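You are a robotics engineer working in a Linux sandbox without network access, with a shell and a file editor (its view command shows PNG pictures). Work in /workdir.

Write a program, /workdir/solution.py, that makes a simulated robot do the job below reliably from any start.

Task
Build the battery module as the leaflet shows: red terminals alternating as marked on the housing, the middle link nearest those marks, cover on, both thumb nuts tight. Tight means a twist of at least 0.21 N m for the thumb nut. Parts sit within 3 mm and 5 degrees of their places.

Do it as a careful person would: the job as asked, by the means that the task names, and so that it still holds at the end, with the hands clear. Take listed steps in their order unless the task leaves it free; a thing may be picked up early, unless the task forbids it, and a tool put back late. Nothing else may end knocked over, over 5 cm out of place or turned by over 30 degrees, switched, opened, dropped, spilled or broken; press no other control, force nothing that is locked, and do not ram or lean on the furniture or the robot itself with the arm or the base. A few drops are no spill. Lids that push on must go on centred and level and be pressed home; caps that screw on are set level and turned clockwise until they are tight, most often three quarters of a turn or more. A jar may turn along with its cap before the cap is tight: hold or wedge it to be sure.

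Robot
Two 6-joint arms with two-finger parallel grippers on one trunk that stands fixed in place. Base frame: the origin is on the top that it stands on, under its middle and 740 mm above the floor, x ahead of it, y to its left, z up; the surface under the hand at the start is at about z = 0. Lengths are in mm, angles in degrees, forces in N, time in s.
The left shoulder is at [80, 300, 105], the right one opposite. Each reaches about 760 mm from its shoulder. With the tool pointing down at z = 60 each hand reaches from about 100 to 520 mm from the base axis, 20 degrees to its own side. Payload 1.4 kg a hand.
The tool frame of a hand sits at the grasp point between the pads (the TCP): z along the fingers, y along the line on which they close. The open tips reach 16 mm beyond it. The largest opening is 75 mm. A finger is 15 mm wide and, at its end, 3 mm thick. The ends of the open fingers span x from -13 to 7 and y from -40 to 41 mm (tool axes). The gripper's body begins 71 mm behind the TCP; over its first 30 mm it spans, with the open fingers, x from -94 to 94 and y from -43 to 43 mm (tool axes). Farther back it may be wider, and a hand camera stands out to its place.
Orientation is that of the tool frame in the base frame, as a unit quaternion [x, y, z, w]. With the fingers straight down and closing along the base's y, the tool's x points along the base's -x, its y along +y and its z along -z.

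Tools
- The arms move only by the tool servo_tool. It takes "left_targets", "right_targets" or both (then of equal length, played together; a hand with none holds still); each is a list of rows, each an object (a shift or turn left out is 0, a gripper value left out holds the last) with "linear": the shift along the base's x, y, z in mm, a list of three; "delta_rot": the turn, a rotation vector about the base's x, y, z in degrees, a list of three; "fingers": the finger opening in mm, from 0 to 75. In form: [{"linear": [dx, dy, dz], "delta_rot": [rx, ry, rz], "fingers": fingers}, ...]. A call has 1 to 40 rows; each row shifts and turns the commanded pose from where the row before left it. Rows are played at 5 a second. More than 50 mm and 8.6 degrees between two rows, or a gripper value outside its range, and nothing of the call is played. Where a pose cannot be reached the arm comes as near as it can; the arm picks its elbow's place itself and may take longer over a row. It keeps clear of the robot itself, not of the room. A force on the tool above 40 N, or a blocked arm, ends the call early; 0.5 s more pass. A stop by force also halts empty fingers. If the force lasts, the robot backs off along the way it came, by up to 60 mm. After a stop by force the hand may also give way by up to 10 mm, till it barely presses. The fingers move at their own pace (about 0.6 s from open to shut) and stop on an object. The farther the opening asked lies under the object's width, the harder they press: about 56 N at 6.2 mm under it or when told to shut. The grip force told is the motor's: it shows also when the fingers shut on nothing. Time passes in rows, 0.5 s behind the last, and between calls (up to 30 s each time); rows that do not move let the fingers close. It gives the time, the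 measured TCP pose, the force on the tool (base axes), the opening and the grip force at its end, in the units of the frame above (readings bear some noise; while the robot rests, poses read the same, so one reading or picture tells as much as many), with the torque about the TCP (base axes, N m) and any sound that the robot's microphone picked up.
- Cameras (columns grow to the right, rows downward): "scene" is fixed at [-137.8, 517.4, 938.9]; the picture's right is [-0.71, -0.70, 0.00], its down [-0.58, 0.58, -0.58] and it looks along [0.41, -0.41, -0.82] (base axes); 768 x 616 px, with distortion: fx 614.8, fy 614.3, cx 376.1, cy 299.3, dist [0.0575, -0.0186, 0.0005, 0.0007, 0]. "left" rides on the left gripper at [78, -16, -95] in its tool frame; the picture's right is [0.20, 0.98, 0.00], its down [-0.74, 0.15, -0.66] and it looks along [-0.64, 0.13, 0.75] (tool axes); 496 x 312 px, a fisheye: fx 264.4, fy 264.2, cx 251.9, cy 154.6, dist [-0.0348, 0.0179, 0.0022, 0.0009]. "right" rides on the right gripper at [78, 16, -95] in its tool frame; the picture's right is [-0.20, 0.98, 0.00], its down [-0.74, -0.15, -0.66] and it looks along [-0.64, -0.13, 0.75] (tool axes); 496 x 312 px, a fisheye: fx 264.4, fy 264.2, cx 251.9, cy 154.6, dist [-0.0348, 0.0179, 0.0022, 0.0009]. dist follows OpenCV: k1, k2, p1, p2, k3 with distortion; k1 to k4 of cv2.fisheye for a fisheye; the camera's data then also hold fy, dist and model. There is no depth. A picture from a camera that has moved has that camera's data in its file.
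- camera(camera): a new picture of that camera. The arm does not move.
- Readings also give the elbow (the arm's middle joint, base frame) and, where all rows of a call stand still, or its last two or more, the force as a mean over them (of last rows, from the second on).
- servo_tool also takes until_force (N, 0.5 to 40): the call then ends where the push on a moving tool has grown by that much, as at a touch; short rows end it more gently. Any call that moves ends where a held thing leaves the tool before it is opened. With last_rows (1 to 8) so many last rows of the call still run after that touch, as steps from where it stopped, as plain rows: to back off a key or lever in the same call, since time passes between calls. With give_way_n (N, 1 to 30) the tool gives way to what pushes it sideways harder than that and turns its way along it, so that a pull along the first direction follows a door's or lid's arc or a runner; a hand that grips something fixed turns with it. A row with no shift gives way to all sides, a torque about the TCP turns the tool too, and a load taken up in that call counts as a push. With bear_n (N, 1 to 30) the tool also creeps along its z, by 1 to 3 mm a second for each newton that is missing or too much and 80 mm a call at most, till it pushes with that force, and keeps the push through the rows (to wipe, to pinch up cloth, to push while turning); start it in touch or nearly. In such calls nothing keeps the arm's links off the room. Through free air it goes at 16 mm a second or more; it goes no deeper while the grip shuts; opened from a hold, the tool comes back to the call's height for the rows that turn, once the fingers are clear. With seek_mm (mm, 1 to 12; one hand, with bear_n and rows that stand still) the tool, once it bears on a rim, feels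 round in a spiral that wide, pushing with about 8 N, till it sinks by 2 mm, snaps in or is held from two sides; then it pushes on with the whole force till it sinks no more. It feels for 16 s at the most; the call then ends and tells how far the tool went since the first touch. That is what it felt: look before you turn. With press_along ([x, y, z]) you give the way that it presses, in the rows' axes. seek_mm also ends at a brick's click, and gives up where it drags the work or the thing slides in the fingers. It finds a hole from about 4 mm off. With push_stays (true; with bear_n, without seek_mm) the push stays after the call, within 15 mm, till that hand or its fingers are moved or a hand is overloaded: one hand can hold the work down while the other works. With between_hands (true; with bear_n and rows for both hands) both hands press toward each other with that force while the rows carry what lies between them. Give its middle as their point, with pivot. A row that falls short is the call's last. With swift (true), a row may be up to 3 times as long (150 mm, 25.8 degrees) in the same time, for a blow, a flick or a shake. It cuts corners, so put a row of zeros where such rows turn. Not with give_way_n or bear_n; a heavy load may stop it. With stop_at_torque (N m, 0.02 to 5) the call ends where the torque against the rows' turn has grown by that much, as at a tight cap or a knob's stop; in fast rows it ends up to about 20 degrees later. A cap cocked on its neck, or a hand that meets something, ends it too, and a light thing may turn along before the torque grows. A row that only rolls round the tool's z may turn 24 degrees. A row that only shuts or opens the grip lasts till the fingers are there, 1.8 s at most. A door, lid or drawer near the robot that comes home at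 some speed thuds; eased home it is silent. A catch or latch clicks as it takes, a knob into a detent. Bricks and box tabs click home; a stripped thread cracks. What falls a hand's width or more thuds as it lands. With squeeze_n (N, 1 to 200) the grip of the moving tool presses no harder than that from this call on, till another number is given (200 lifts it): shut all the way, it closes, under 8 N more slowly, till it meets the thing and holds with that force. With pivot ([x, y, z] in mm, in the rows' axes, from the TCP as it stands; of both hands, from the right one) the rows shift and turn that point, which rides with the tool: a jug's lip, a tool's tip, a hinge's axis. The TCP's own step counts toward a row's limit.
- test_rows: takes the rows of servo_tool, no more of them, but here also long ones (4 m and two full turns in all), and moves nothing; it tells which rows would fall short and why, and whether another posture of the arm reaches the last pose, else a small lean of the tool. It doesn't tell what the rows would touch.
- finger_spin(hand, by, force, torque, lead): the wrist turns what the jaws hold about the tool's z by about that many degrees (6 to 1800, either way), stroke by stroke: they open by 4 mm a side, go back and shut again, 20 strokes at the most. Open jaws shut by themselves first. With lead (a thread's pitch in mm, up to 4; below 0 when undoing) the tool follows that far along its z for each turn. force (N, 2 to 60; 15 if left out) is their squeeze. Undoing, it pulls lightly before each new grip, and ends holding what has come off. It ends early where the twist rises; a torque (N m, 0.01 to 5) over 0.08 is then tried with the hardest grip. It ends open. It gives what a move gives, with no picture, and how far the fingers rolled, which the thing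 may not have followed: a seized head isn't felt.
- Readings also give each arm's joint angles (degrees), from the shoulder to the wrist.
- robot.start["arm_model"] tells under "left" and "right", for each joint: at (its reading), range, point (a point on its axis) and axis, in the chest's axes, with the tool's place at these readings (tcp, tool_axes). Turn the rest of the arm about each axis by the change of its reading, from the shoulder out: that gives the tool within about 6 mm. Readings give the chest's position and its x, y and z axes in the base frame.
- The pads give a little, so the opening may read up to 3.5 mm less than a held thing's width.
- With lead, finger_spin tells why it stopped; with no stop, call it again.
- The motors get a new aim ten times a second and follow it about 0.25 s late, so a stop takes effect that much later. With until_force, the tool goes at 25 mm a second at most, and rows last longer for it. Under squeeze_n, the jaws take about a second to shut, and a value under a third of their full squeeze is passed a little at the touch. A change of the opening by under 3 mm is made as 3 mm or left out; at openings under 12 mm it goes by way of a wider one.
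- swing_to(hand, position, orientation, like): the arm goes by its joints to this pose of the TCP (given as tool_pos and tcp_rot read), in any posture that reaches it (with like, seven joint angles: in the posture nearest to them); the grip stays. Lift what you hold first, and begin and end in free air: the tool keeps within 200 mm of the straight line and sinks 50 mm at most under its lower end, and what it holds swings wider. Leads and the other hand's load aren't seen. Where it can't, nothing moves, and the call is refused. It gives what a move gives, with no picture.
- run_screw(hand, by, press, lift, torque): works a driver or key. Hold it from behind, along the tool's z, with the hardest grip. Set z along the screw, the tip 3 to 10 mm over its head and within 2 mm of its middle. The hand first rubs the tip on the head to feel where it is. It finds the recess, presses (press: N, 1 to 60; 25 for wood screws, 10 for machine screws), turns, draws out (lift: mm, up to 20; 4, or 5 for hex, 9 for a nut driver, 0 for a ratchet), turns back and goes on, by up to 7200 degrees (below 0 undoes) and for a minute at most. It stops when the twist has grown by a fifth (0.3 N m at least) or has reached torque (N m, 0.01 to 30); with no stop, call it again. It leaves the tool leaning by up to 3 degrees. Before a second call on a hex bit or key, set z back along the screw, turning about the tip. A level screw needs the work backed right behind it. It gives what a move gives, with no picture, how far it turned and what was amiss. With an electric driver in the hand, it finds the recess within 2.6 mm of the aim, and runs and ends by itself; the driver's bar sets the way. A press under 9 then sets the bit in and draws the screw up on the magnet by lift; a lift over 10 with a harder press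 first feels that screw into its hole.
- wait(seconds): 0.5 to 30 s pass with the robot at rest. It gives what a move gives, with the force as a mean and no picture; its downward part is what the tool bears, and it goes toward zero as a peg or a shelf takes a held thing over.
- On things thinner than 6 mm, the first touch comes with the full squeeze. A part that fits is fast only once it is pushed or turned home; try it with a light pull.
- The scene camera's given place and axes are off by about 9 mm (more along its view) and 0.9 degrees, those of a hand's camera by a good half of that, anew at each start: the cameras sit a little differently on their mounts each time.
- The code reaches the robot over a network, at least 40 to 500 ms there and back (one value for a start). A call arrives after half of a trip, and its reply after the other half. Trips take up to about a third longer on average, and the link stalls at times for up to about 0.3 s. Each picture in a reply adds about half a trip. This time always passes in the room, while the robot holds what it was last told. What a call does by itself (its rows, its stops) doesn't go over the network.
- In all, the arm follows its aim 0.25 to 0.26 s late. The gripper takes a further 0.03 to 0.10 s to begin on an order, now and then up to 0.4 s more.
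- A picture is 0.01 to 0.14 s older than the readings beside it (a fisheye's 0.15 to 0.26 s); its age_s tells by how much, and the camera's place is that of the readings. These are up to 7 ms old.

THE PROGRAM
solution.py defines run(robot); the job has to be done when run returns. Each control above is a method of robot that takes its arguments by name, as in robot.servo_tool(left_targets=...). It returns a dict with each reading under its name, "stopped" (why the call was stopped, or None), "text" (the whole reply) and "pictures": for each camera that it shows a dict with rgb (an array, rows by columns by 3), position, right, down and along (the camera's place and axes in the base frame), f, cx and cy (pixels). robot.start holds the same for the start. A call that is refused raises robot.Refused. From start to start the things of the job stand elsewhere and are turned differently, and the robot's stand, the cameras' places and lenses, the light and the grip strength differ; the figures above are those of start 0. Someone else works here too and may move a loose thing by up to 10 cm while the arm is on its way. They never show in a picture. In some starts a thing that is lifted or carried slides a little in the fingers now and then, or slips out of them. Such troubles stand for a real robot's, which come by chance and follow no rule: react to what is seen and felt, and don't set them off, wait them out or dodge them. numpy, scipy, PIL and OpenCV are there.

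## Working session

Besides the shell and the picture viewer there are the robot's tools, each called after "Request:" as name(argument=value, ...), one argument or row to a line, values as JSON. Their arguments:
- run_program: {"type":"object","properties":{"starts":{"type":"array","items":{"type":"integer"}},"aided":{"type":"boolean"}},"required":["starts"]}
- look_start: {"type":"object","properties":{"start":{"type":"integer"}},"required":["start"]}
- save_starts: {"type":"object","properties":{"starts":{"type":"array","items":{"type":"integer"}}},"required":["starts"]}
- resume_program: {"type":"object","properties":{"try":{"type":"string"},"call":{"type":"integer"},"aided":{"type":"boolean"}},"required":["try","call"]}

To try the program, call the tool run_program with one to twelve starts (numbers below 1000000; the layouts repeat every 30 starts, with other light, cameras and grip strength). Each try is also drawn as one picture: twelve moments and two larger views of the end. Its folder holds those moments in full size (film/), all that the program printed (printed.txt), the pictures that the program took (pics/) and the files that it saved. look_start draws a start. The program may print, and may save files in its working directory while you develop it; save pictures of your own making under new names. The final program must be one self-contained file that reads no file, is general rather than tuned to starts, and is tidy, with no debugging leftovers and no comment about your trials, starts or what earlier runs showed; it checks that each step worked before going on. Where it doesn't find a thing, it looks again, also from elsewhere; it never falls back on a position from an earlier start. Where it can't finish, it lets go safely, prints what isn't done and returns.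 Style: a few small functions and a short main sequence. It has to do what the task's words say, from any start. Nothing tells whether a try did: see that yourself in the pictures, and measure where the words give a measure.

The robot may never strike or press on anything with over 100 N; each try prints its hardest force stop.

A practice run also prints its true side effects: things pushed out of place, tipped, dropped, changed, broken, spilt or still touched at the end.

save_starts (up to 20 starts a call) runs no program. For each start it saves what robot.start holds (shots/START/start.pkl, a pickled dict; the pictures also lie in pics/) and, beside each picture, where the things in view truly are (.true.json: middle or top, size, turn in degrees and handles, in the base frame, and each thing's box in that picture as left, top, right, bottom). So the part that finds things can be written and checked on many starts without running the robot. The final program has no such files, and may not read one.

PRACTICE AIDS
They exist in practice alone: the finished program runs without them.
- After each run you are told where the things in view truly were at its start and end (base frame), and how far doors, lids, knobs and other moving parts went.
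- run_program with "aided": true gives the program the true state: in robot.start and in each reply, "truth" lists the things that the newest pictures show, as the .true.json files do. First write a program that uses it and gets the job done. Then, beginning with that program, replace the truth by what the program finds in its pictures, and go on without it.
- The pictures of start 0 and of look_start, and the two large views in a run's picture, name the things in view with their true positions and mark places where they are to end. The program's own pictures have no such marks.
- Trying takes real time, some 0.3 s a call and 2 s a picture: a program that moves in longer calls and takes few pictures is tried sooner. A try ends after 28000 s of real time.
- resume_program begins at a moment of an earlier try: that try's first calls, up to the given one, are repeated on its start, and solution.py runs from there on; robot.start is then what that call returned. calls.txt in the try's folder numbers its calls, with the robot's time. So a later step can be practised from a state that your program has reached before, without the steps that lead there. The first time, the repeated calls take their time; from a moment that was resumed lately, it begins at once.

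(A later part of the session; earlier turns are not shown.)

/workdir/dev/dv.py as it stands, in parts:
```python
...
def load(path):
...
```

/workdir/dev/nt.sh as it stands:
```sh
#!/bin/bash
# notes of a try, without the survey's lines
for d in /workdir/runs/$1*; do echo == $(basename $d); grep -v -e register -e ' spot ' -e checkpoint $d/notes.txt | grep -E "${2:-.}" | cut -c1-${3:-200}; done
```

```bash
cd /workdir/dev; ./nt.sh 020_start68 'MOVE|MISHAP|placed|tap [0-9]*[048] |gripped' 200 | cut -c1-140
```

```text
== 020_start68
[29 c68 r73] MOVE separator left (72,90,38) 60 0 0 -6.60 [468.5 -70.4 8 0 0 59.3] [367.7 151.5 16 0 0 91.6]
[39 c111 r94] gripped 3.10 50.80 [0 0.6 0.5 -0.2 0.1 0 ]
[47 c147 r130] tap 0 [-0.1 0.5 43.5 0.2 0.1 0 ] [0 0 0 0 0 0.]
[53 c159 r140] placed 0.87 [0.5 -0.3 0.4 0.1 -0.4 0.1]
[53 c159 r141] MOVE separator left (72,90,38) 60 0 0 -7.38 [444.2 -107.9 8 0 0 58.9] [368.7 113.2 16 0 0 91.6]
[65 c203 r170] gripped 3.10 51.10 [0.3 0.4 -2.5 0.2 0.1 0.1]
[75 c238 r211] tap 0 [-0.6 -0.3 44.3 -0.1 0.1 0.1] [0 0 0 0 0 -0.]
[81 c250 r225] placed 0.82 [0.2 -0.1 -0.4 -0.1 -0.3 0.3]
[81 c250 r225] MOVE separator left (72,90,42) 60 0 0 -7.88 [424 -143.4 8 0 0 59.1] [366.6 189.8 16 0 0 91.6]
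[92 c282 r244] gripped 3.10 51.60 [0.9 -0.2 -0.1 0 0.1 0.1]
[103 c316 r277] tap 0 [-0.4 0.3 44.7 0.1 0 -0.2] [0 0 0 0 0 -0.]
[109 c328 r286] placed 0.83 [0.3 -0.7 0.1 -0.4 -0.3 0.1]
[109 c328 r292] MOVE cell left (89,90,30) 60 0 17 -7.93 [506.4 459.9 0 0 0 -75.7] [368.2 132.4 16 0 0 -88.4]
[118 c356 r311] gripped 25.70 51.20 [-0.7 -0.2 -2.4 0 -0.1 0 ]
[120 c361 r315] MISHAP stopped in row 5 (left hand): the held thing left the tool; the commanded pose is now the measured one
[125 c370 r323] MOVE cell left (89,90,30) 60 0 17 -7.96 [491.4 451.1 0 0 0 -93.7] [368.2 132.4 16 0 0 -88.4]
[134 c395 r339] gripped 25.70 50.70 [0.2 -0.2 -0.8 0.1 0.1 0.1]
[154 c443 r390] tap 0 [0.1 0.9 44.1 0.1 -0.1 0.1] [0 0 0 0 0 0.]
[172 c502 r441] tap 4 [0.1 2.7 43.6 -0.1 0.1 -0.1] [0 0 0 0 0 0.]
[191 c564 r504] tap 8 [1.7 -1.6 46.4 0.4 -0.2 0 ] [0 0 0 0 0 0.]
[197 c586 r524] tap 10 [-2.4 -1.9 44.8 0 -0.1 -0.1] [0 0 0 0 0 0.]
[214 c642 r574] tap 14 [2.6 2.7 44.9 0.2 -0.3 0.1] [0 0 0 0 0 0.]
[222 c660 r591] placed 0.66 [-0.6 -0.4 0.3 0 0.1 0.2]
[222 c660 r593] MOVE cell left (89,90,26) 30 -12 17 -12.96 [156.7 308.7 0 0 0 -31.6] [366.1 209 16 0 0 -88.4]
[231 c682 r604] gripped 25.70 50.90 [-1.3 0 -1 0.1 -0.2 0.2]
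[248 c719 r643] tap 0 [0.1 -0.5 43.3 0 -0.1 0.1] [0 0 0 0 0 0.]
[265 c774 r698] tap 4 [-0.6 2.6 44 0 0.1 0 ] [0 0 0 0 0 0.]
[285 c840 r764] tap 8 [0.2 -4.2 43.3 -0.2 0 -0.1] [0 0 0 0 0 0.]
[293 c869 r785] tap 10 [-2.8 -2.9 43.8 -0.1 0.1 0.1] [0 0 0 0 0 0.]
[312 c932 r840] tap 14 [1.4 1.5 43.5 -0.3 -0.1 0.1] [0 0 0 0 0 0.]
[328 c984 r898] tap 18 [-0.9 -2.8 43.7 -0.2 0 -0.1] [0 0 0 0 0 0.]
[342 c1022 r950] tap 20 [-1.3 2.2 44.2 0.1 0 0.2] [0 0 0 0 0 0.]
[348 c1033 r965] placed 0.65 [1 0.2 -0.2 -0.2 0 0 ]
[348 c1033 r966] MOVE cell left (85,0,18) 60 0 0 -10.95 [323.2 440.1 0 0 0 30.3] [211.3 471.4 0 0 0 104.2]
[358 c1065 r987] gripped 55.80 51.20 [1.6 0.8 1.4 -0.1 0.5 -0.1]
[359 c1068 r989] MISHAP stopped in row 6 (left hand): the held thing left the tool; the commanded pose is now the measured one
[364 c1078 r998] MOVE cell left (89,270,10) 60 0 0 -11.00 [5.9 126.4 0 0 0 -16.9] [123.5 -44.2 0 0 0 7.7]
[374 c1110 r1022] gripped 25.70 50.80 [0.8 -0.3 0.7 0 0.2 0.1]
[387 c1142 r1056] MOVE cell left (89,270,30) 60 0 17 -7.00 [123.5 -44.2 0 0 0 7.7] [367.1 170.7 16 0 0 91.6]
[396 c1165 r1074] gripped 25.70 51.60 [0.4 0.5 0.2 0 0.1 -0.1]
[408 c1193 r1108] tap 0 [0.3 0 44.3 -0.1 -0.1 -0.2] [0 0 0 0 0 -0.]
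[414 c1204 r1119] placed 0.66 [-0.1 0.2 0 0.1 -0.1 0.1]
[414 c1204 r1120] MOVE cell left (85,0,14) 60 0 0 -11.82 [320.2 430.8 0 0 0 31.5] [262.2 505.8 0 0 0 124.2]
[424 c1243 r1144] gripped 55.80 51.10 [-0.3 -0.2 1 0 0 0.2]
[435 c1282 r1186] MOVE cell left (89,270,30) 60 0 17 -7.82 [262.2 505.8 0 0 0 124.2] [369.2 94.1 16 0 0 91.6]
[444 c1311 r1205] gripped 25.70 51.00 [1.4 -0.1 0.5 0 0.5 0 ]
[460 c1354 r1252] tap 0 [-0.2 0.5 44 0.1 0 0 ] [0 0 0 0 0 -0.]
[478 c1413 r1307] tap 4 [0.8 -2.4 43 0.2 -0.1 0 ] [0 0 0 0 0 -0.]
[498 c1480 r1370] tap 8 [0.3 4.2 43.6 0.1 -0.2 -0.1] [0 0 0 0 0 -0.]
[505 c1505 r1394] tap 10 [2.8 2.7 43.8 0.2 -0.2 0 ] [0 0 0 0 0 -0.]
[519 c1550 r1437] tap 14 [-1.6 -2.2 42.5 0.3 -0.1 0 ] [0 0 0 0 0 -0.]
[532 c1591 r1476] tap 18 [0.1 2.1 43.8 0.2 0 -0.1] [0 0 0 0 0 -0.]
[540 c1614 r1503] tap 20 [1.2 -0.8 42.3 0.3 -0.1 0 ] [0 0 0 0 0 -0.]
[553 c1661 r1551] MISHAP the cell does not go into its place
[569 c1694 r1584] tap 0 [0.4 0.1 43.9 0 -0.1 -0.1] [0 0 0 0 0 -0.]
[586 c1750 r1633] tap 4 [0.3 -2.3 42.3 0.3 -0.3 0 ] [0 0 0 0 0 -0.]
[605 c1812 r1697] tap 8 [0 4.2 42.4 0.5 -0.3 0 ] [0 0 0 0 0 -0.]
[611 c1833 r1714] tap 10 [2 1.3 44.5 -0.1 -0.1 -0.1] [0 0 0 0 0 -0.]
[631 c1900 r1772] tap 14 [-2 -1.8 43.7 0.1 -0.1 -0.1] [0 0 0 0 0 -0.]
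[648 c1955 r1819] tap 18 [1 0.3 44.3 -0.1 0 0.2] [0 0 0 0 0 -0.]
[663 c1997 r1868] tap 20 [0.5 -1.5 45.4 -0.1 0 0.1] [0 0 0 0 0 -0.]
[674 c2037 r1909] MISHAP the cell does not go into its place
[694 c2091 r1957] MOVE cell right (85,0,46) 60 0 0 -11.18 [123 71.6 0 0 0 92.3] [369.2 94.1 16 0 0 91.6]
[704 c2126 r1976] gripped 56.20 50.50 [0.5 0.3 -0.2 -0.1 0.1 0.3]
[725 c2189 r2033] tap 0 [-0.2 -0.2 47.4 -0.3 -0.2 0.1] [0 0 0 0 0 0.]
[731 c2200 r2044] placed 0.67 [0.9 0.8 0.3 0 -0.4 -0.1]
[731 c2200 r2048] MOVE link left (15,90,26) 60 0 0 -6.32 [177.6 -166.7 0 0 0 15.5] [351.7 151.1 114 0 0 91.6]
[743 c2244 r2074] gripped 16.80 50.80 [-4.2 -0.1 -6 -0.1 -0.7 -0.1]
[756 c2285 r2113] tap 0 [0.4 0.5 14.7 0.2 0 0.3] [0.1 0 0 0 0 0.3]
[762 c2296 r2126] placed 0.46 [0.6 -1.1 0.3 0.1 -0.5 0.4]
[762 c2296 r2127] MOVE link left (15,90,22) 60 0 0 -6.73 [340 -92 0 0 0 79.1] [384.7 113.7 114 0 0 91.6]
[773 c2331 r2150] gripped 16.80 51.30 [-0.1 0.2 -2.8 0.1 0 0 ]
[788 c2378 r2191] tap 0 [0.2 -0.2 15.8 0 0.1 0.1] [0 -0.2 0 0 0 0 ]
[794 c2389 r2201] placed 0.51 [0.6 -0.2 0.4 -1.2 -0.2 0.9]
[794 c2389 r2201] MOVE link left (15,90,18) 60 0 0 -7.04 [270.5 -102.2 0 0 0 135.7] [382.6 190.3 114 0 0 -88.4]
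[801 c2414 r2217] MISHAP the link is no longer where it was
[808 c2429 r2228] MOVE link left (15,90,18) 60 0 0 -6.42 [233.3 -66.7 0 0 0 135.1] [382.6 190.3 114 0 0 -88.4]
[817 c2454 r2241] gripped 17.20 51.50 [0.1 -0.1 0.2 0.1 -0.1 -0.1]
[826 c2483 r2270] tap 0 [0.1 0.3 14 -0.2 0 -0.6] [0.4 0.6 0 0 0 -0.6]
[832 c2493 r2283] placed 0.56 [0.6 0.5 0.1 0.9 0 -1 ]
[832 c2493 r2286] MOVE cover left (19,90,26) 60 0 0 -3.33 [244.3 156 0 0 0 92.3] [367.7 151.5 132.5 0 0 91.6]
[842 c2528 r2306] gripped 59.70 50.90 [0.8 0.3 1.1 -0.1 0.2 0.1]
[853 c2558 r2339] tap 0 [0.1 -0.1 21.1 -0.1 0.1 0.1] [0 0 0 0 0 -0.]
[871 c2618 r2396] tap 4 [0.7 -1.9 20.8 0.2 -0.1 0.1] [0 0 0 0 0 -0.]
[885 c2664 r2440] tap 8 [-0.1 3.5 20 0.2 -0.1 -0.1] [0 0 0 0 0 -0.]
[892 c2689 r2467] tap 10 [1.3 1.9 19.8 0.2 -0.1 -0.1] [0 0 0 0 0 -0.]
[907 c2739 r2508] tap 14 [-1.6 -2.2 20.1 0.2 0 0 ] [0 0 0 0 0 -0.]
[934 c2822 r2585] tap 18 [0.9 1 22 0 0 0 ] [0 0 0 0 0 -0.]
[944 c2853 r2611] tap 20 [1.3 -1 20.9 0.1 -0.1 0 ] [0 0 0 0 0 -0.]
[953 c2886 r2641] MISHAP the cover does not go into its place
[970 c2926 r2681] tap 0 [-0.1 0.4 21.7 0 0.1 0.1] [0 0 0 0 0 -0.]
[997 c3005 r2768] tap 4 [0.8 -1.7 20.6 0.3 -0.1 -0.3] [0 0 0 0 0 -0.]
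[1003 c3015 r2779] placed 0.53 [0.7 -0.5 -0.4 -0.1 0.1 0 ]
[1003 c3015 r2786] MOVE nut left (15,0,26) 60 0 0 -5.74 [242.6 -23.6 0 0 0 -1.6] [364.9 254 137.5 0 0 91.6]
[1012 c3046 r2803] gripped 26.50 51.10 [0.8 -0.5 0.6 0.1 0.2 0.2]
[1026 c3087 r2847] tap 0 [0.2 -0.3 17 -0.2 0 0.1] [0 0 0 0 0 0.]
[1188 c3480 r3235] placed 0.70 [1.2 0.5 0.2 -0.3 1.2 0.1]
[1188 c3480 r3237] MOVE nut left (15,0,34) 60 0 0 -7.72 [479.7 378.3 0 0 0 -0.5] [370.5 49.1 137.5 0 0 1.6]
[1198 c3516 r3259] gripped 26.50 51.00 [0.6 -0.1 0.8 0.1 0.1 -0.1]
[1207 c3547 r3293] tap 0 [-0.2 -0.1 15.5 -0.1 0.1 -0.1] [0 0 0 0 0 0.]
[1368 c3940 r3785] placed 0.67 [-0.4 -0.2 0 0.4 0.3 -0.2]
```

```bash
cd /workdir/dev; ./nt.sh 020_start68 'tap|lowered|miss|measure' 260 | awk -F'[[ ]' '$2>=136 && $2<=222' | cut -c1-215 | sed 's/^\[\([0-9]*\) c[0-9]* r[0-9]*\]/\1/' | head -60
```

```text
140 measure cell 0.67 [(95, 137), (79, 112), (25, 35), (152, 222)] [0 0.5 -0.9 0 0 0 ] [-1.3 -0.2 -0.3 0.4 -0.2 3.4] [0.5 0 -0.3 0 -0.1 0 ] [-0.4 -0.1 0.5 0 0 0 ]
140 miss [-1.34 -3.13 -4.35 -0.42 -0.02 3.36]
145 measure cell 0.54 [(61, 135), (64, 97), (35, 35), (162, 226)] [-0.1 -1.3 -1.2 -2 0.1 0 ] [1.7 -0.7 0.1 -0.5 -0.3 -2.3] [-0.6 -0.2 0 -0.1 0.2 0 ] [-0.3 -0.1 -0.1 0 0 0 ]
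145 miss [1.49 0.97 1.66 -0.22 -0.35 -2.14]
148 measure cell 0.53 [(65, 135), (72, 99), (29, 35), (154, 226)] [0 -1.7 -0.3 -2 0 0 ] [-1 -0.5 0 -0.3 0.5 0.8] [0.2 -0.2 -0.3 0 -0.1 0 ] [0.4 -0.5 0.2 0 -0.1 0 ]
148 miss [-0.63 -0.11 -1.34 -0.43 0.49 0.19]
151 measure cell 0.62 [(89, 133), (163, 272), (25, 44), (152, 222)] [0 -0.9 -0.5 0 0 0 ] [0 0.6 0.3 1 -0.1 -0.1] [0.1 -0.1 -0.4 -0.1 0 0 ] [-0.1 0.4 0.4 0 0 0.1]
151 miss [-0.42 -1.89 0.3 0.52 0.21 0.1 ]
154 tap 0 [0.1 0.9 44.1 0.1 -0.1 0.1] [0 0 0 0 0 0.]
155 lowered 27 [-0.8 0.4 36.1 0.7 -0.5 0.6] [-0.6 0.9 0.7]
158 tap 1 [0.2 0.8 42.5 -0.3 0.2 -0.1] [0 0 0 0 0 0.]
159 lowered 27 [-0.8 -1.5 36.5 0.3 -0.2 0.3] [1.5 0.5 2.8]
161 tap 2 [-0.8 -0.8 44.4 0 0 -0.2] [0 0 0 0 0 0.]
162 lowered 27 [-1.5 -3.3 39.4 0.5 -0.3 -0.2] [-0.7 0.5 3.4]
165 tap 3 [0.4 -2.4 44.1 -0.1 0.1 0.1] [0 0 0 0 0 0.]
166 lowered 27 [-1.4 0.5 34 0.8 -0.2 0.7] [0.3 0.1 0.4]
169 measure cell 0.42 [(60, 136), (157, 248), (20, 45), (154, 221)] [-0.1 -2.6 -0.8 -2 0.1 0 ] [0.4 -0.6 0.2 0.1 -0.1 -0.4] [0.1 0.1 0 0 0 0 ] [0.3 0.2 0.1 0 -0.1 0 ]
169 miss [1.99 1.73 1.77 0.32 -0.43 0.02]
172 tap 4 [0.1 2.7 43.6 -0.1 0.1 -0.1] [0 0 0 0 0 0.]
173 lowered 27 [-0.6 -1.2 37 0.6 -0.4 0.4] [0.4 -1.8 3 ]
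175 tap 5 [-0.8 -2.7 43.4 -0.1 0 0 ] [0 0 0 0 0 0.]
176 lowered 27 [0.7 0.8 37.3 1.1 -0.4 -0.1] [-0.4 0.4 1.1]
180 tap 6 [1.7 -0.1 43.9 -0.1 0 0 ] [0 0 0 0 0 0.]
181 lowered 27 [1.9 2.4 40.1 1.5 -0.9 0 ] [1.1 -0.8 4.5]
183 tap 7 [-2.1 0.9 43.2 -0.3 0.3 -0.1] [0 0 0 0 0 0.]
184 lowered 27 [0.8 0.1 37.4 0.9 -0.8 0 ] [-0.3 -0.7 1.9]
187 measure cell 0.62 [(88, 132), (155, 251), (27, 44), (152, 221)] [-0.1 -2.6 -0.8 -2 0.1 0 ] [-0.3 -0.2 -0.1 -0.4 0 0 ] [0.5 -0.2 -0.5 -0.1 -0.1 -0.1] [0.5 0.1 0.4 0 -0.1 0 ]
187 miss [0.44 2.94 1.19 -0.04 -0.47 -0.13]
191 tap 8 [1.7 -1.6 46.4 0.4 -0.2 0 ] [0 0 0 0 0 0.]
192 lowered 27 [0 0.2 40.2 1 -0.5 0 ] [1.4 -1 4.4]
194 tap 9 [0.3 2.3 42.9 -0.3 0.2 0 ] [0 0 0 0 0 0.]
195 lowered 27 [-1.3 -1.8 36.7 0.5 -0.5 0.3] [1 -0.9 2.5]
197 tap 10 [-2.4 -1.9 44.8 0 -0.1 -0.1] [0 0 0 0 0 0.]
198 lowered 27 [-1 1.3 40.2 1.1 -0.4 0.1] [0.8 0.4 5.1]
202 tap 11 [1.4 -2.5 43.3 -0.2 0.2 0 ] [0 0 0 0 0 0.]
203 lowered 27 [1.2 1.4 40.3 1.4 -0.8 0 ] [-1.3 1.5 0.5]
207 measure cell 0.40 [(46, 132), (171, 276), (26, 41), (149, 224)] [-0.1 -2.6 -0.8 -2 0.1 0 ] [-1.2 -0.7 0.4 0.1 1.2 -0.5] [0 0 0 0 0 -0.] [-0.2 -0.1 -0.3 0 0 0 ]
207 measure cell 0.45 [(54, 132), (172, 276), (26, 41), (148, 224)] [0 0 0 0 0 -0.] [-0.5 -0.3 0.4 0.3 0.9 -0.6] [0 0 0 0 0 -0.] [-0.3 -0.1 -0.4 0 0.1 0 ]
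207 miss [-0.74 -1.52 -1.22 -0.13 1.09 -0.46]
209 tap 12 [-0.4 3.8 45.2 0.1 -0.1 0 ] [0 0 0 0 0 0.]
210 lowered 27 [2.2 4.7 40.3 1.8 -0.8 -0.2] [1.8 -1.3 6 ]
212 tap 13 [-1.1 -4.4 43.5 0 0.1 -0.1] [0 0 0 0 0 0.]
213 lowered 27 [-1 -1.5 40.5 0.9 -0.5 -0.1] [1.4 -1.4 6 ]
214 tap 14 [2.6 2.7 44.9 0.2 -0.3 0.1] [0 0 0 0 0 0.]
215 lowered 27 [0.5 0.2 39.9 1 -0.6 0 ] [0.3 -0.4 3.3]
216 tap 15 [-1.9 1 45.3 0.2 -0.2 0.2] [0 0 0 0 0 0.]
217 lowered 27 [0.8 -0.7 28.5 -0.1 -0.2 0.2] [0.9 -0.5 -1.7]
218 lowered 17 [1.2 -0.7 19.4 0 -0.2 0.4] [1.3 -1 -1.7]
222 measure cell 0.66 [(69, 111), (131, 204), (52, 65), (163, 231)] [0 0 0 0 0 0.] [-0.6 -0.4 0.3 0 0.1 0.2] [-0.1 -0.3 -0.4 -0.1 0 0 ] [0.7 0 0 0 -0.1 0 ]
```

```bash
cd /workdir/dev; for r in "68 444 553" "68 842 1003" "66 320 426"; do set -- $r; ./nt.sh 020_start$1 'tap|lowered' 260 | awk -F'[[ ]' -v a=$2 -v b=$3 '$2>=a && $2<=b' | sed 's/^\[\([0-9]*\) c[0-9]* r[0-9]*\]/\1/' | sed 's/\] \[0 0 0 0 0 .*/]/' | paste - - | head -22; echo; done
```

```text
460 tap 0 [-0.2 0.5 44 0.1 0 0 ]	461 lowered 27 [1.4 0.7 35.7 -0.7 0.3 0.8] [0.2 -1 1.1]
465 tap 1 [-0.2 -0.5 43.6 0.1 -0.1 0 ]	466 lowered 27 [1.4 1.7 35.9 -0.4 0.5 0.6] [0.5 -1.6 3.5]
468 tap 2 [1.3 1 43.6 0.1 -0.1 0 ]	469 lowered 27 [0.6 -0.3 36.1 -0.6 0.5 0.6] [1.8 -0.9 1.3]
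471 tap 3 [-0.5 0.8 44 0.1 -0.1 0.1]	472 lowered 27 [1.8 2.3 40 -0.6 0.3 -0.2] [-1.5 1.8 2.6]
478 tap 4 [0.8 -2.4 43 0.2 -0.1 0 ]	479 lowered 27 [0.6 1.5 37.7 -0.6 0.4 0.1] [-0.7 -1.2 1.3]
483 tap 5 [1.6 3.5 42.2 0.4 -0.2 -0.1]	484 lowered 27 [-0.4 -1.2 37.6 -1.1 0.7 0.4] [3 -1 1.9]
486 tap 6 [-1.6 0.3 43.6 0.1 0 0.2]	487 lowered 27 [-1.5 -2 39.8 -1.1 0.7 -0.2] [1.2 -1.5 5.5]
491 tap 7 [1.2 0.1 43.5 0.3 0 -0.1]	492 lowered 27 [0 0.7 37.3 -0.5 0.6 0.5] [-0.9 0.8 1.5]
498 tap 8 [0.3 4.2 43.6 0.1 -0.2 -0.1]	499 lowered 27 [1.9 1.3 40.4 -1 0.6 0.1] [0.1 0.4 3 ]
502 tap 9 [-1.1 -3 43 0.2 0 0 ]	503 lowered 27 [-0.1 1.2 39.4 -0.8 0.6 0 ] [0.4 -0.2 3.8]
505 tap 10 [2.8 2.7 43.8 0.2 -0.2 0 ]	506 lowered 27 [1.6 1.9 40.4 -0.8 0.4 -0.1] [-1.3 1.1 3.2]
507 tap 11 [-2.1 0.6 44 -0.2 0.1 -0.1]	508 lowered 27 [0.1 -2.1 39.6 -1.2 0.6 0 ] [-0.9 0.1 2.8]
513 tap 12 [1.5 -2.7 43.6 0.2 -0.2 -0.1]	514 lowered 27 [-1.3 -4.4 39.6 -1.6 0.8 0.1] [-2.3 1.6 0.3]
516 tap 13 [0.5 4.3 44.5 -0.1 0.1 0 ]	517 lowered 27 [0.9 1.5 40.7 -0.9 0.5 0 ] [0.8 0.1 4.5]
519 tap 14 [-1.6 -2.2 42.5 0.3 -0.1 0 ]	520 lowered 27 [-0.1 0.3 39.7 -1 0.7 -0.1] [-2.3 1.1 -0.7]
521 tap 15 [2.4 -2 45.2 -0.3 0.2 0.1]	522 lowered 27 [0.7 1.5 40.5 -0.9 0.6 -0.2] [-0.2 0.7 4.1]
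527 tap 16 [0.3 0.8 45 0.1 0 0 ]	528 lowered 27 [0.5 1.8 37.1 -0.5 0.6 0.8] [-0.6 1 0.9]
529 tap 17 [-0.3 -1.7 44.8 -0.3 0.2 0.4]	530 lowered 27 [1.5 2.2 36.9 -0.3 0.3 0.6] [1.3 0.1 4.3]
532 tap 18 [0.1 2.1 43.8 0.2 0 -0.1]	533 lowered 27 [0 0.5 37.2 -0.7 0.5 0.4] [-1.4 1 1.2]
534 tap 19 [-1.4 -0.5 43.9 -0.1 0.1 0 ]	535 lowered 27 [1.9 1.9 37.2 -0.5 0.2 0.4] [2.2 -0.6 2.9]
540 tap 20 [1.2 -0.8 42.3 0.3 -0.1 0 ]	541 lowered 27 [-0.6 1 38.2 -0.9 0.9 0.2] [-2.4 2 1.6]
544 tap 21 [0.1 3.2 44.6 0 0 0 ]	545 lowered 27 [0.6 1.3 40.5 -0.8 0.5 -0.1] [2.1 -2.5 7.4]

853 tap 0 [0.1 -0.1 21.1 -0.1 0.1 0.1]	854 lowered 4 [-1.2 -2 15.5 -1.7 0.9 0 ] [-0.2 1 3.4]
856 tap 1 [-0.4 -0.9 21.9 -0.2 -0.1 0 ]	857 lowered 4 [3.2 1.9 12.1 -0.6 -0.5 0.1] [0.9 -1.8 5.3]
859 tap 2 [1.2 0.3 20.1 0.2 -0.1 -0.1]	860 lowered 4 [1.1 1.3 13.5 -0.9 0.1 0 ] [-0.9 0.4 3.2]
864 tap 3 [-0.9 2.9 21.1 0.3 -0.1 0 ]	865 lowered 4 [2.8 -0.2 12.4 -1.2 -0.4 0.1] [-0.3 -0.7 4.2]
871 tap 4 [0.7 -1.9 20.8 0.2 -0.1 0.1]	872 lowered 4 [-0.5 -1.9 16.3 -1.7 0.7 0.1] [0.7 -2 5.4]
874 tap 5 [0.7 2.1 19.3 0.3 -0.1 0 ]	875 lowered 4 [0.7 -0.3 12.8 -1.3 -0.2 0.1] [-1.4 0 2.1]
877 tap 6 [-1.6 -1.1 21 0 0 0.2]	878 lowered 4 [0.2 0.2 15.3 -1.3 0.7 0.2] [-3.3 2.1 0.6]
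880 tap 7 [1.4 -0.7 21.2 0.2 0 0 ]	881 lowered 4 [-1 -0.7 14.8 -1.4 1.1 0.1] [-0.9 -0.2 2.3]
885 tap 8 [-0.1 3.5 20 0.2 -0.1 -0.1]	886 lowered 4 [2.3 0 12.4 -1.1 -0.3 0.3] [0.9 -0.3 3.1]
889 tap 9 [-0.7 -3.3 20.8 0.1 0 0.1]	890 lowered 4 [0.3 -2 16.3 -1.7 0.8 0.3] [0.6 -0.8 4.1]
892 tap 10 [1.3 1.9 19.8 0.2 -0.1 -0.1]	893 lowered 4 [0.2 -0.2 13.5 -1.2 0.2 0 ] [-1.8 0.4 1 ]
895 tap 11 [-1.7 0.8 22.5 -0.1 0 0 ]	896 lowered 4 [3.5 0.9 12.3 -1.1 -0.4 0 ] [1.4 -1.4 4.6]
901 tap 12 [1.4 -3.7 22.3 0.1 0 0 ]	902 lowered 4 [-1 -1.7 16.7 -1.7 0.8 0 ] [0.4 -0.5 4.7]
904 tap 13 [0.8 4.4 21 0 0 0 ]	905 lowered 4 [1.7 -1.8 12.3 -1.4 -0.4 0.4] [2.6 -2.8 5 ]
907 tap 14 [-1.6 -2.2 20.1 0.2 0 0 ]	908 lowered 4 [-0.9 -3.3 16.8 -1.8 0.9 0.2] [-1.2 0.3 2.5]
911 tap 15 [2.4 -0.8 21 0 0.1 0.1]	912 lowered 4 [0.1 1.5 12.1 -0.9 0.3 -0.3] [2 -0.6 2.8]
926 tap 16 [0.7 0.1 21.3 0 -0.2 0 ]	927 lowered 4 [-1.6 -2.2 15.6 -1.8 1.2 -0.1] [0.2 -0.7 3.3]
930 tap 17 [0.3 -0.4 20.7 0.1 -0.1 0 ]	931 lowered 4 [-2.2 -0.9 15.2 -1.5 1.3 -0.2] [0.1 0 4.7]
934 tap 18 [0.9 1 22 0 0 0 ]	935 lowered 4 [-1.9 -1.8 15.3 -1.8 1.3 0.1] [1.3 -0.4 3.4]
936 tap 19 [-1.4 -1 21.2 -0.2 0.2 0.1]	937 lowered 4 [-1.2 -0.5 15.2 -1.6 1.2 0 ] [1.1 1.7 3.6]
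944 tap 20 [1.3 -1 20.9 0.1 -0.1 0 ]	945 lowered 4 [-2 -2.1 15.3 -1.9 1.1 -0.1] [1.2 0 3.9]
947 tap 21 [0.1 3.2 20.9 0.1 -0.1 0 ]	948 lowered 4 [0.9 1.8 12.7 -0.9 -0.2 0.1] [1 -1.3 4 ]

325 tap 0 [-0.2 -0.7 44.8 -0.2 0 0 ]	326 lowered 27 [0.8 -2.2 36.2 -1.1 -0.4 0.6] [-1.5 0.6 -0.5]
328 tap 1 [-0.6 -0.4 44 0.1 0 -0.2]	329 lowered 27 [1 -1.2 35.9 -0.9 -0.4 0.8] [3.1 -0.3 4.6]
333 tap 2 [1 1 43.4 0.1 0 0.1]	334 lowered 27 [0 -0.5 35.9 -0.8 -0.2 0.8] [1 -0.2 0.7]
338 tap 3 [-0.5 0.8 44.7 -0.1 0 0 ]	339 lowered 27 [1.7 -3.9 36.7 -1.4 -0.7 0.3] [-0.9 0.4 0.2]
345 tap 4 [-0.3 -3.4 44 0.1 0.1 0 ]	346 lowered 27 [-0.6 -1.1 39.4 -1.3 -0.5 0 ] [2.5 0.3 3.1]
348 tap 5 [0.5 3.4 44.1 0.1 0.1 0.1]	349 lowered 27 [-0.7 0.6 39.7 -0.9 -0.5 0.1] [-3.9 0.8 1.3]
351 tap 6 [-2.2 0.4 43.6 0.3 0 -0.1]	352 lowered 27 [0.1 -1 39.7 -1.3 -0.6 0.1] [-1.1 1.8 2.3]
353 tap 7 [1.6 -2.8 44.5 -0.3 -0.1 0 ]	354 lowered 27 [-0.3 -1 36.6 -0.8 -0.1 0.9] [3 -0.8 3.9]
360 tap 8 [-0.8 3.8 43.7 0.1 0.1 0 ]	361 lowered 27 [0 -1.8 39.7 -1.3 -0.5 0.1] [1.4 0.4 0.9]
364 tap 9 [-1.5 -2.4 43.9 0.2 0.1 0.1]	365 lowered 27 [0.6 -2.7 39.5 -1.4 -0.7 0.1] [-1.6 1.2 1.4]
369 tap 10 [1.1 2.2 44 0 0.1 0 ]	370 lowered 27 [0.1 -0.6 36.8 -0.9 0 1 ] [-0.3 0.4 1 ]
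373 tap 11 [-2 1.6 43.7 0.1 0 0 ]	374 lowered 27 [0.6 -0.4 39.8 -1.1 -0.6 0.2] [-1.7 1.1 1.5]
378 tap 12 [1.2 -3.1 42.6 0.3 0.1 0 ]	379 lowered 27 [-0.3 1.5 36.6 -0.5 -0.4 0.5] [2.4 0.2 3.5]
382 tap 13 [-0.2 4.6 43.9 0 0.1 0 ]	383 lowered 27 [-1.3 1.3 40 -0.7 -0.4 0.3] [1.8 0.8 2.9]
386 tap 14 [-1.7 -1.8 43.5 0.2 0 0.1]	387 lowered 27 [0.3 -1.8 39.6 -1.2 -0.6 0.1] [1.5 -0.1 3.7]
389 tap 15 [2.1 -0.1 42.9 0.2 0.2 0 ]	390 lowered 27 [-1.9 0 34 -0.6 0 0.5] [-0.6 -0.3 -0.3]
395 tap 16 [-0.5 0.9 43.4 0.2 0.1 -0.2]	396 lowered 27 [-0.5 -2.3 39.6 -1.4 -0.4 -0.1] [2.6 1.3 5.2]
398 tap 17 [-0.3 -0.2 42.5 0.3 0.2 0 ]	399 lowered 27 [1.8 -1.2 37.6 -1.1 -0.8 0.3] [1 0.8 1.6]
400 tap 18 [0.4 2.1 43.4 0.1 -0.1 0 ]	401 lowered 27 [1.1 -1.7 37.4 -0.9 -0.4 0.7] [4 -0.7 4 ]
405 tap 19 [-1.6 0.9 42.4 0.3 0.1 -0.1]	406 lowered 27 [2.1 -6.2 39.4 -1.9 -0.9 0.1] [2.3 2 2.7]
412 tap 20 [0 -1.5 43.5 0 0.1 -0.1]	413 lowered 27 [-0.4 -0.7 35.9 -0.7 -0.2 0.7] [1.7 0 2.5]
416 tap 21 [0.1 2.9 44.3 0 0 0.1]	417 lowered 27 [-1.1 0.7 39.6 -1 -0.4 0.2] [1 0.5 5.2]
```

```bash
cd /workdir/dev; cat > t36.py <<'E'
import pickle,sys,numpy as np,re
run=sys.argv[1];a,b=int(sys.argv[2]),int(sys.argv[3])
L=pickle.load(open('/workdir/runs/%s/log.pkl'%run,'rb'))
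for k in range(a,b):
    n,kw,r=L[k]
    if n=='camera' and 'truth' in r:
        h=[t for t in r['truth'] if 'housing' in t['name']]
        if k==a or '-v' in sys.argv: print(r['truth'][0])
        if not h: continue
        h=h[0];y=np.radians(h['yaw']);R=np.array([[np.cos(y),np.sin(y)],[-np.sin(y),np.cos(y)]])
        print(k,kw['camera'],[(t['name'][-5:],(R@(np.array(t['centre'])-h['centre'])[:2]).round(1).tolist(),t['centre'][2],round(t['yaw']-h['yaw'],1)) for t in r['truth'] if (t['centre'][2]>80 and 'cell' in t['name'][-5:] or 'cover' in t['name'] and t['centre'][2]>50)])
E
python3 t36.py 020_start68 139 222; ls ../runs/020_start68/v1[3-7]*
```

```text
{'name': 'small cell', 'centre': [14.0, 133.0, 54.0], 'size': [26.0, 56.0, 108.0], 'yaw': -18.0, 'tilt': 0, 'foot_top_z': [0.0, 108.0]}
139 left [(' cell', [20.0, -2.0], 172.0, 0.0)]
140 right [(' cell', [20.0, -2.0], 172.0, 0.0)]
144 left [(' cell', [21.0, 2.0], 177.0, -3.0)]
145 right [(' cell', [21.0, 2.0], 177.0, -3.0)]
147 left [(' cell', [20.0, 1.0], 175.0, -2.0)]
148 right [(' cell', [20.0, 1.0], 175.0, -2.0)]
150 left [(' cell', [20.0, -2.0], 117.0, -2.0)]
151 right [(' cell', [20.0, -2.0], 117.0, -2.0)]
168 left [(' cell', [21.0, 2.0], 118.0, -2.0)]
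169 right [(' cell', [21.0, 2.0], 118.0, -2.0)]
186 left [(' cell', [20.0, 3.0], 118.0, -2.0)]
187 right [(' cell', [20.0, 3.0], 118.0, -2.0)]
206 left [(' cell', [20.0, -1.0], 115.0, -2.0)]
207 right [(' cell', [20.0, -1.0], 115.0, -2.0)]
221 left []
../runs/020_start68/v130_loc.jpg
../runs/020_start68/v1368_mea.jpg
../runs/020_start68/v140_mea.jpg
../runs/020_start68/v145_mea.jpg
../runs/020_start68/v148_mea.jpg
../runs/020_start68/v151_mea.jpg
../runs/020_start68/v169_mea.jpg
```

```bash
cd /workdir/runs/020_start68; python3 -c "
import cv2,numpy as np
a=cv2.imread('v140_mea.jpg');b=cv2.imread('v151_mea.jpg')
cv2.imwrite('/tmp/a.png',np.hstack([a[:,150:850],b[:,150:850]]))"
```

```text
(no output)
```

View /tmp/a.png

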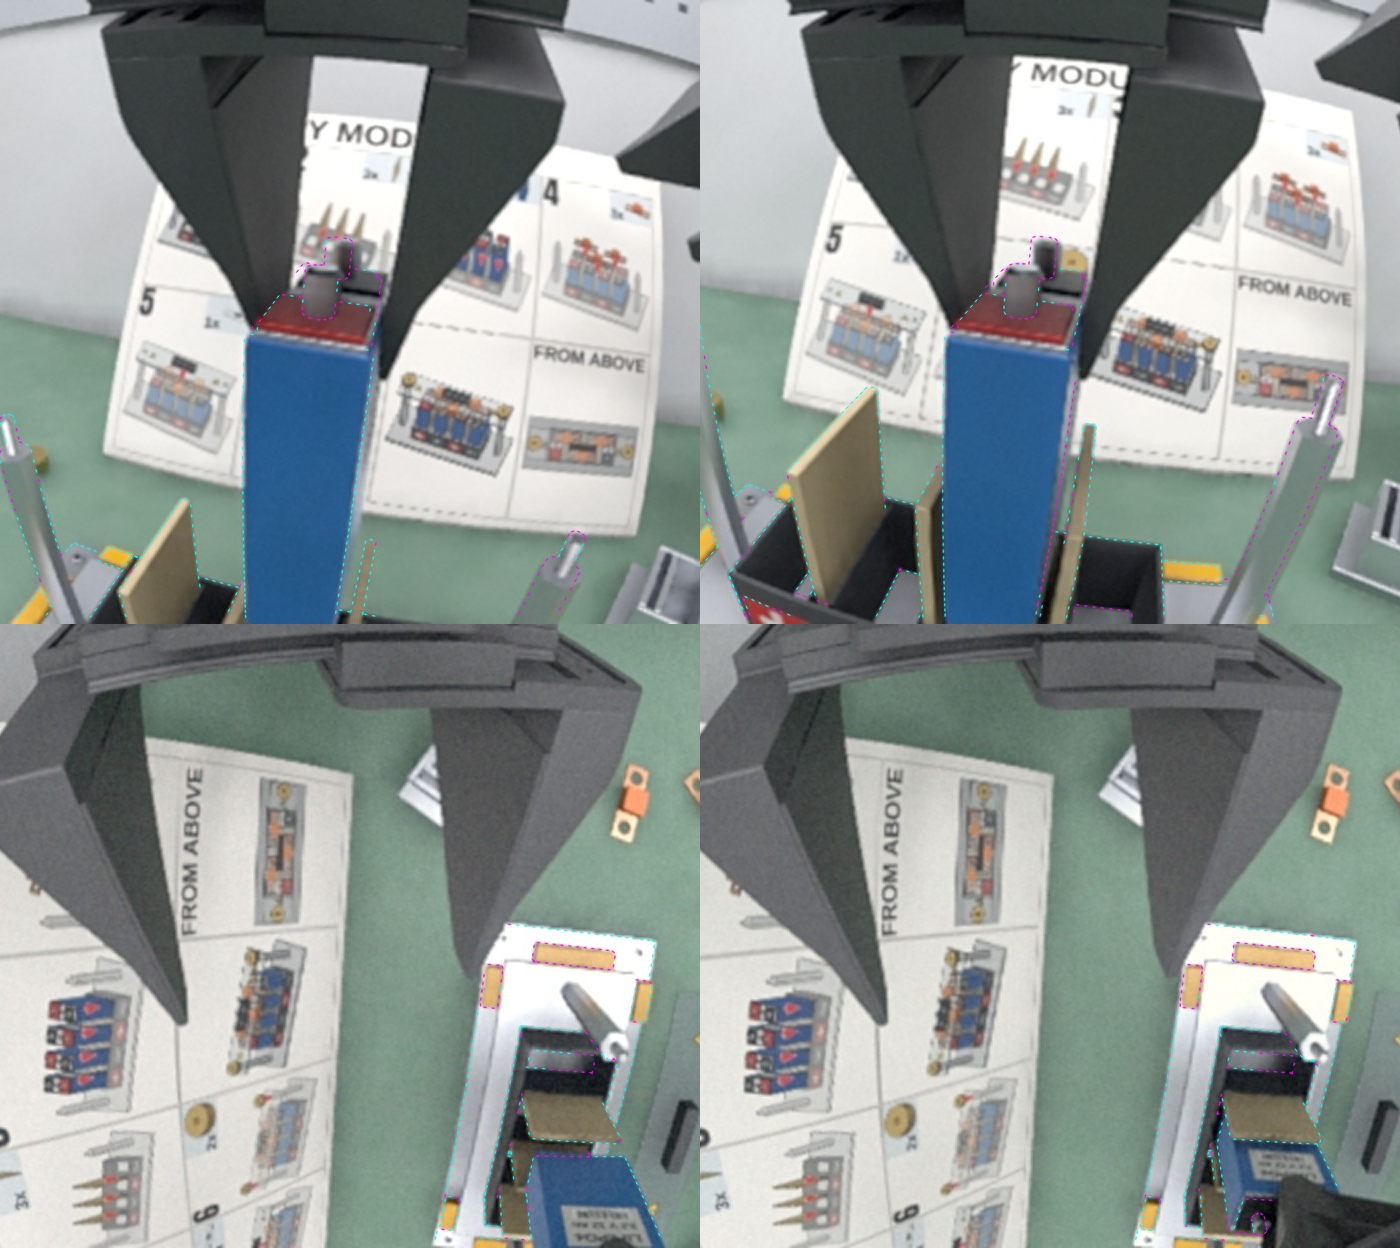

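```bash
cd /workdir/dev; python3 t36.py 020_start68 844 1003 | grep left | head -30; ./nt.sh 020_start68 'measure|miss' 260 | awk -F'[[ ]' '$2>=844 && $2<=1003' | cut -c1-170 | sed 's/^\[\([0-9]*\) c[0-9]* r[0-9]*\]/\1/' | head -24; cd ../runs/020_start68; ls v8[4-9]*
```

```text
847 left [('cover', [0.0, 1.0], 163.0, 0.0)]
850 left [('cover', [1.0, -0.0], 169.0, 1.0)]
868 left [('cover', [1.0, -2.0], 168.0, 1.0)]
883 left [('cover', [0.0, 0.0], 170.0, 1.0)]
898 left [('cover', [1.0, -1.0], 168.0, 1.0)]
914 left [('cover', [2.0, -0.0], 169.0, 1.0)]
918 left [('cover', [1.0, -1.0], 169.0, 2.0)]
923 left [('cover', [2.0, -1.0], 169.0, 1.0)]
939 left [('cover', [1.0, 1.0], 170.0, 2.0)]
959 left [('cover', [-1.0, -2.0], 169.0, 2.0)]
963 left [('cover', [0.0, 1.0], 169.0, 2.0)]
967 left [('cover', [1.0, -0.0], 168.0, 2.0)]
983 left [('cover', [-0.0, -2.0], 164.0, 2.0)]
987 left [('cover', [0.0, 0.0], 168.0, 2.0)]
991 left [('cover', [1.0, -0.0], 170.0, 3.0)]
994 left [('cover', [1.0, 2.0], 168.0, 1.0)]
1002 left [('cover', [0.0, 2.0], 145.0, 0.0)]
848 measure cover 0.39 [(87, 208), (58, 103), (25, 70), (112, 149)] [0 -0.5 -1.6 8 0 0 ] [0.1 0 -0.9 6.7 0.4 -0.9] [0.2 -0.1 -0.4 -0.1 -0.1 0 ] [0.6 -0.1 0.
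848 measure cover 0.38 [(83, 207), (58, 104), (25, 70), (113, 150)] [0 3.3 0.3 10 0 0 ] [0 0.5 -0.7 7.1 0.4 -0.9] [0.3 -0.3 -0.5 -0.1 -0.1 0 ] [0.9 0 0.5 0.
848 miss [0.88 0.79 -6.48 7.76 0.22 -0.97]
851 measure cover 0.35 [(75, 209), (32, 96), (25, 69), (113, 153)] [-0.1 3.3 0.7 8 0.1 0 ] [0.2 2.8 0.7 5.7 0.3 -0.3] [-0.3 0.2 0.1 0.1 0.1 0 ] [0 -0.1 0.2 
851 measure cover 0.37 [(80, 209), (31, 92), (27, 71), (109, 151)] [0 1.7 -0.1 5 0.1 0 ] [0.2 0.9 0.4 0.8 0.4 -0.1] [-0.3 0.3 0.1 0.1 0.1 0 ] [0 -0.2 0.1 0 
851 miss [0.29 0.65 -0.41 1.26 0.22 -0.11]
869 measure cover 0.37 [(80, 208), (31, 91), (25, 68), (106, 147)] [0 1.4 -0.1 4 0.1 0 ] [-0.2 0.5 0.2 0.1 0 -0.4] [0.1 0 -0.4 0 0 0 ] [0.2 -0.5 0.2 -0.1 -0
869 measure cover 0.36 [(79, 208), (32, 91), (24, 68), (107, 147)] [0 1.7 -0.1 5 0.1 0.1] [-0.2 0.7 0.2 0.2 0 -0.1] [0.1 0 -0.5 0 -0.1 0 ] [0.3 -0.7 0.2 -0.
869 miss [-0.33 1.03 -1.66 0.44 -0.24 -0.18]
884 measure cover 0.39 [(84, 209), (31, 94), (26, 68), (104, 145)] [0 1.3 -0.1 4 0.1 0 ] [0.3 0.2 0.2 -0.4 0.1 -0.2] [0.1 0 -0.5 -0.1 0 0 ] [0 -0.4 0.1 -0.1
884 measure cover 0.39 [(84, 209), (31, 94), (26, 68), (102, 144)] [0 1.7 -0.1 5 0.1 0 ] [0.3 0.2 0.2 -0.3 0.1 -0.2] [0.2 0 -0.6 -0.1 0 -0.1] [0 -0.5 0.2 -0
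884 miss [0.92 -0.95 0.27 -0.45 0.22 -0.16]
899 measure cover 0.38 [(81, 208), (36, 93), (26, 68), (97, 142)] [-0.1 2.7 0.2 4 0.1 0 ] [0 0.8 0.4 0.3 0.1 0 ] [0.1 0.2 -0.3 0 0 0 ] [0.4 -0.4 0.2 -0.1 -0
899 measure cover 0.37 [(80, 208), (35, 93), (26, 68), (97, 142)] [0 1.7 -0.1 5 0.1 0.1] [-0.1 0.8 0.3 0.4 0.1 0 ] [0.1 0.2 -0.4 0 0 0 ] [0.6 -0.5 0.2 -0.1 
899 miss [0.33 0.84 -1.15 0.55 0.19 0.25]
915 measure cover 0.37 [(83, 209), (33, 91), (22, 68), (100, 142)] [0 1.3 -0.1 4 0.1 0 ] [0.1 -0.1 0.1 -0.3 0.1 -0.1] [0.4 0.1 -0.5 0 -0.1 -0.1] [0 -0.2 -0.
915 measure cover 0.33 [(76, 208), (33, 91), (18, 66), (99, 142)] [0 1.7 -0.1 5 0.1 0.1] [0.2 0.5 0.1 2.1 -0.1 -0.9] [0.6 0.2 -0.4 0 -0.1 -0.1] [0.3 -0.4 -0
915 miss [-0.13 0.34 -0.07 1.9 -0.09 -1.4 ]
919 measure cover 0.38 [(85, 207), (31, 89), (23, 69), (96, 139)] [0 0.7 -0.1 2 0.1 0 ] [-0.1 -0.8 0 -2.2 0 0.4] [-0.1 0.1 -0.4 0 0 0 ] [-0.1 -0.9 -0.1 -0.2
919 measure cover 0.40 [(88, 208), (31, 88), (24, 67), (95, 139)] [0 0 0 0 0 -0.] [0 -1 0 -2.8 0.1 0.5] [-0.1 0.2 -0.5 0 0 0 ] [-0.1 -1.4 -0.1 -0.3 0 0.1]
919 miss [0.1 0.08 -0.17 -2.64 -0.19 0.52]
924 measure cover 0.36 [(82, 209), (32, 95), (22, 69), (101, 139)] [-0.1 4.7 0.9 8 0.2 0.1] [0 2.9 0.7 4.3 0.1 0.5] [0 0.1 -0.2 0 0 0 ] [0.1 -0.1 0.1 0 0 0 
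924 measure cover 0.39 [(85, 207), (33, 92), (26, 69), (99, 137)] [0 1.7 -0.2 5 0.1 0 ] [-0.3 1.3 0.5 0.5 0.2 -0.4] [0.2 0.1 -0.5 0 -0.1 -0.1] [0.3 -0.4 0.2
924 miss [-0.93 1.77 -0.18 0.74 0.13 -0.45]
v848_mea.jpg
v851_mea.jpg
v869_mea.jpg
v884_mea.jpg
v899_mea.jpg
```

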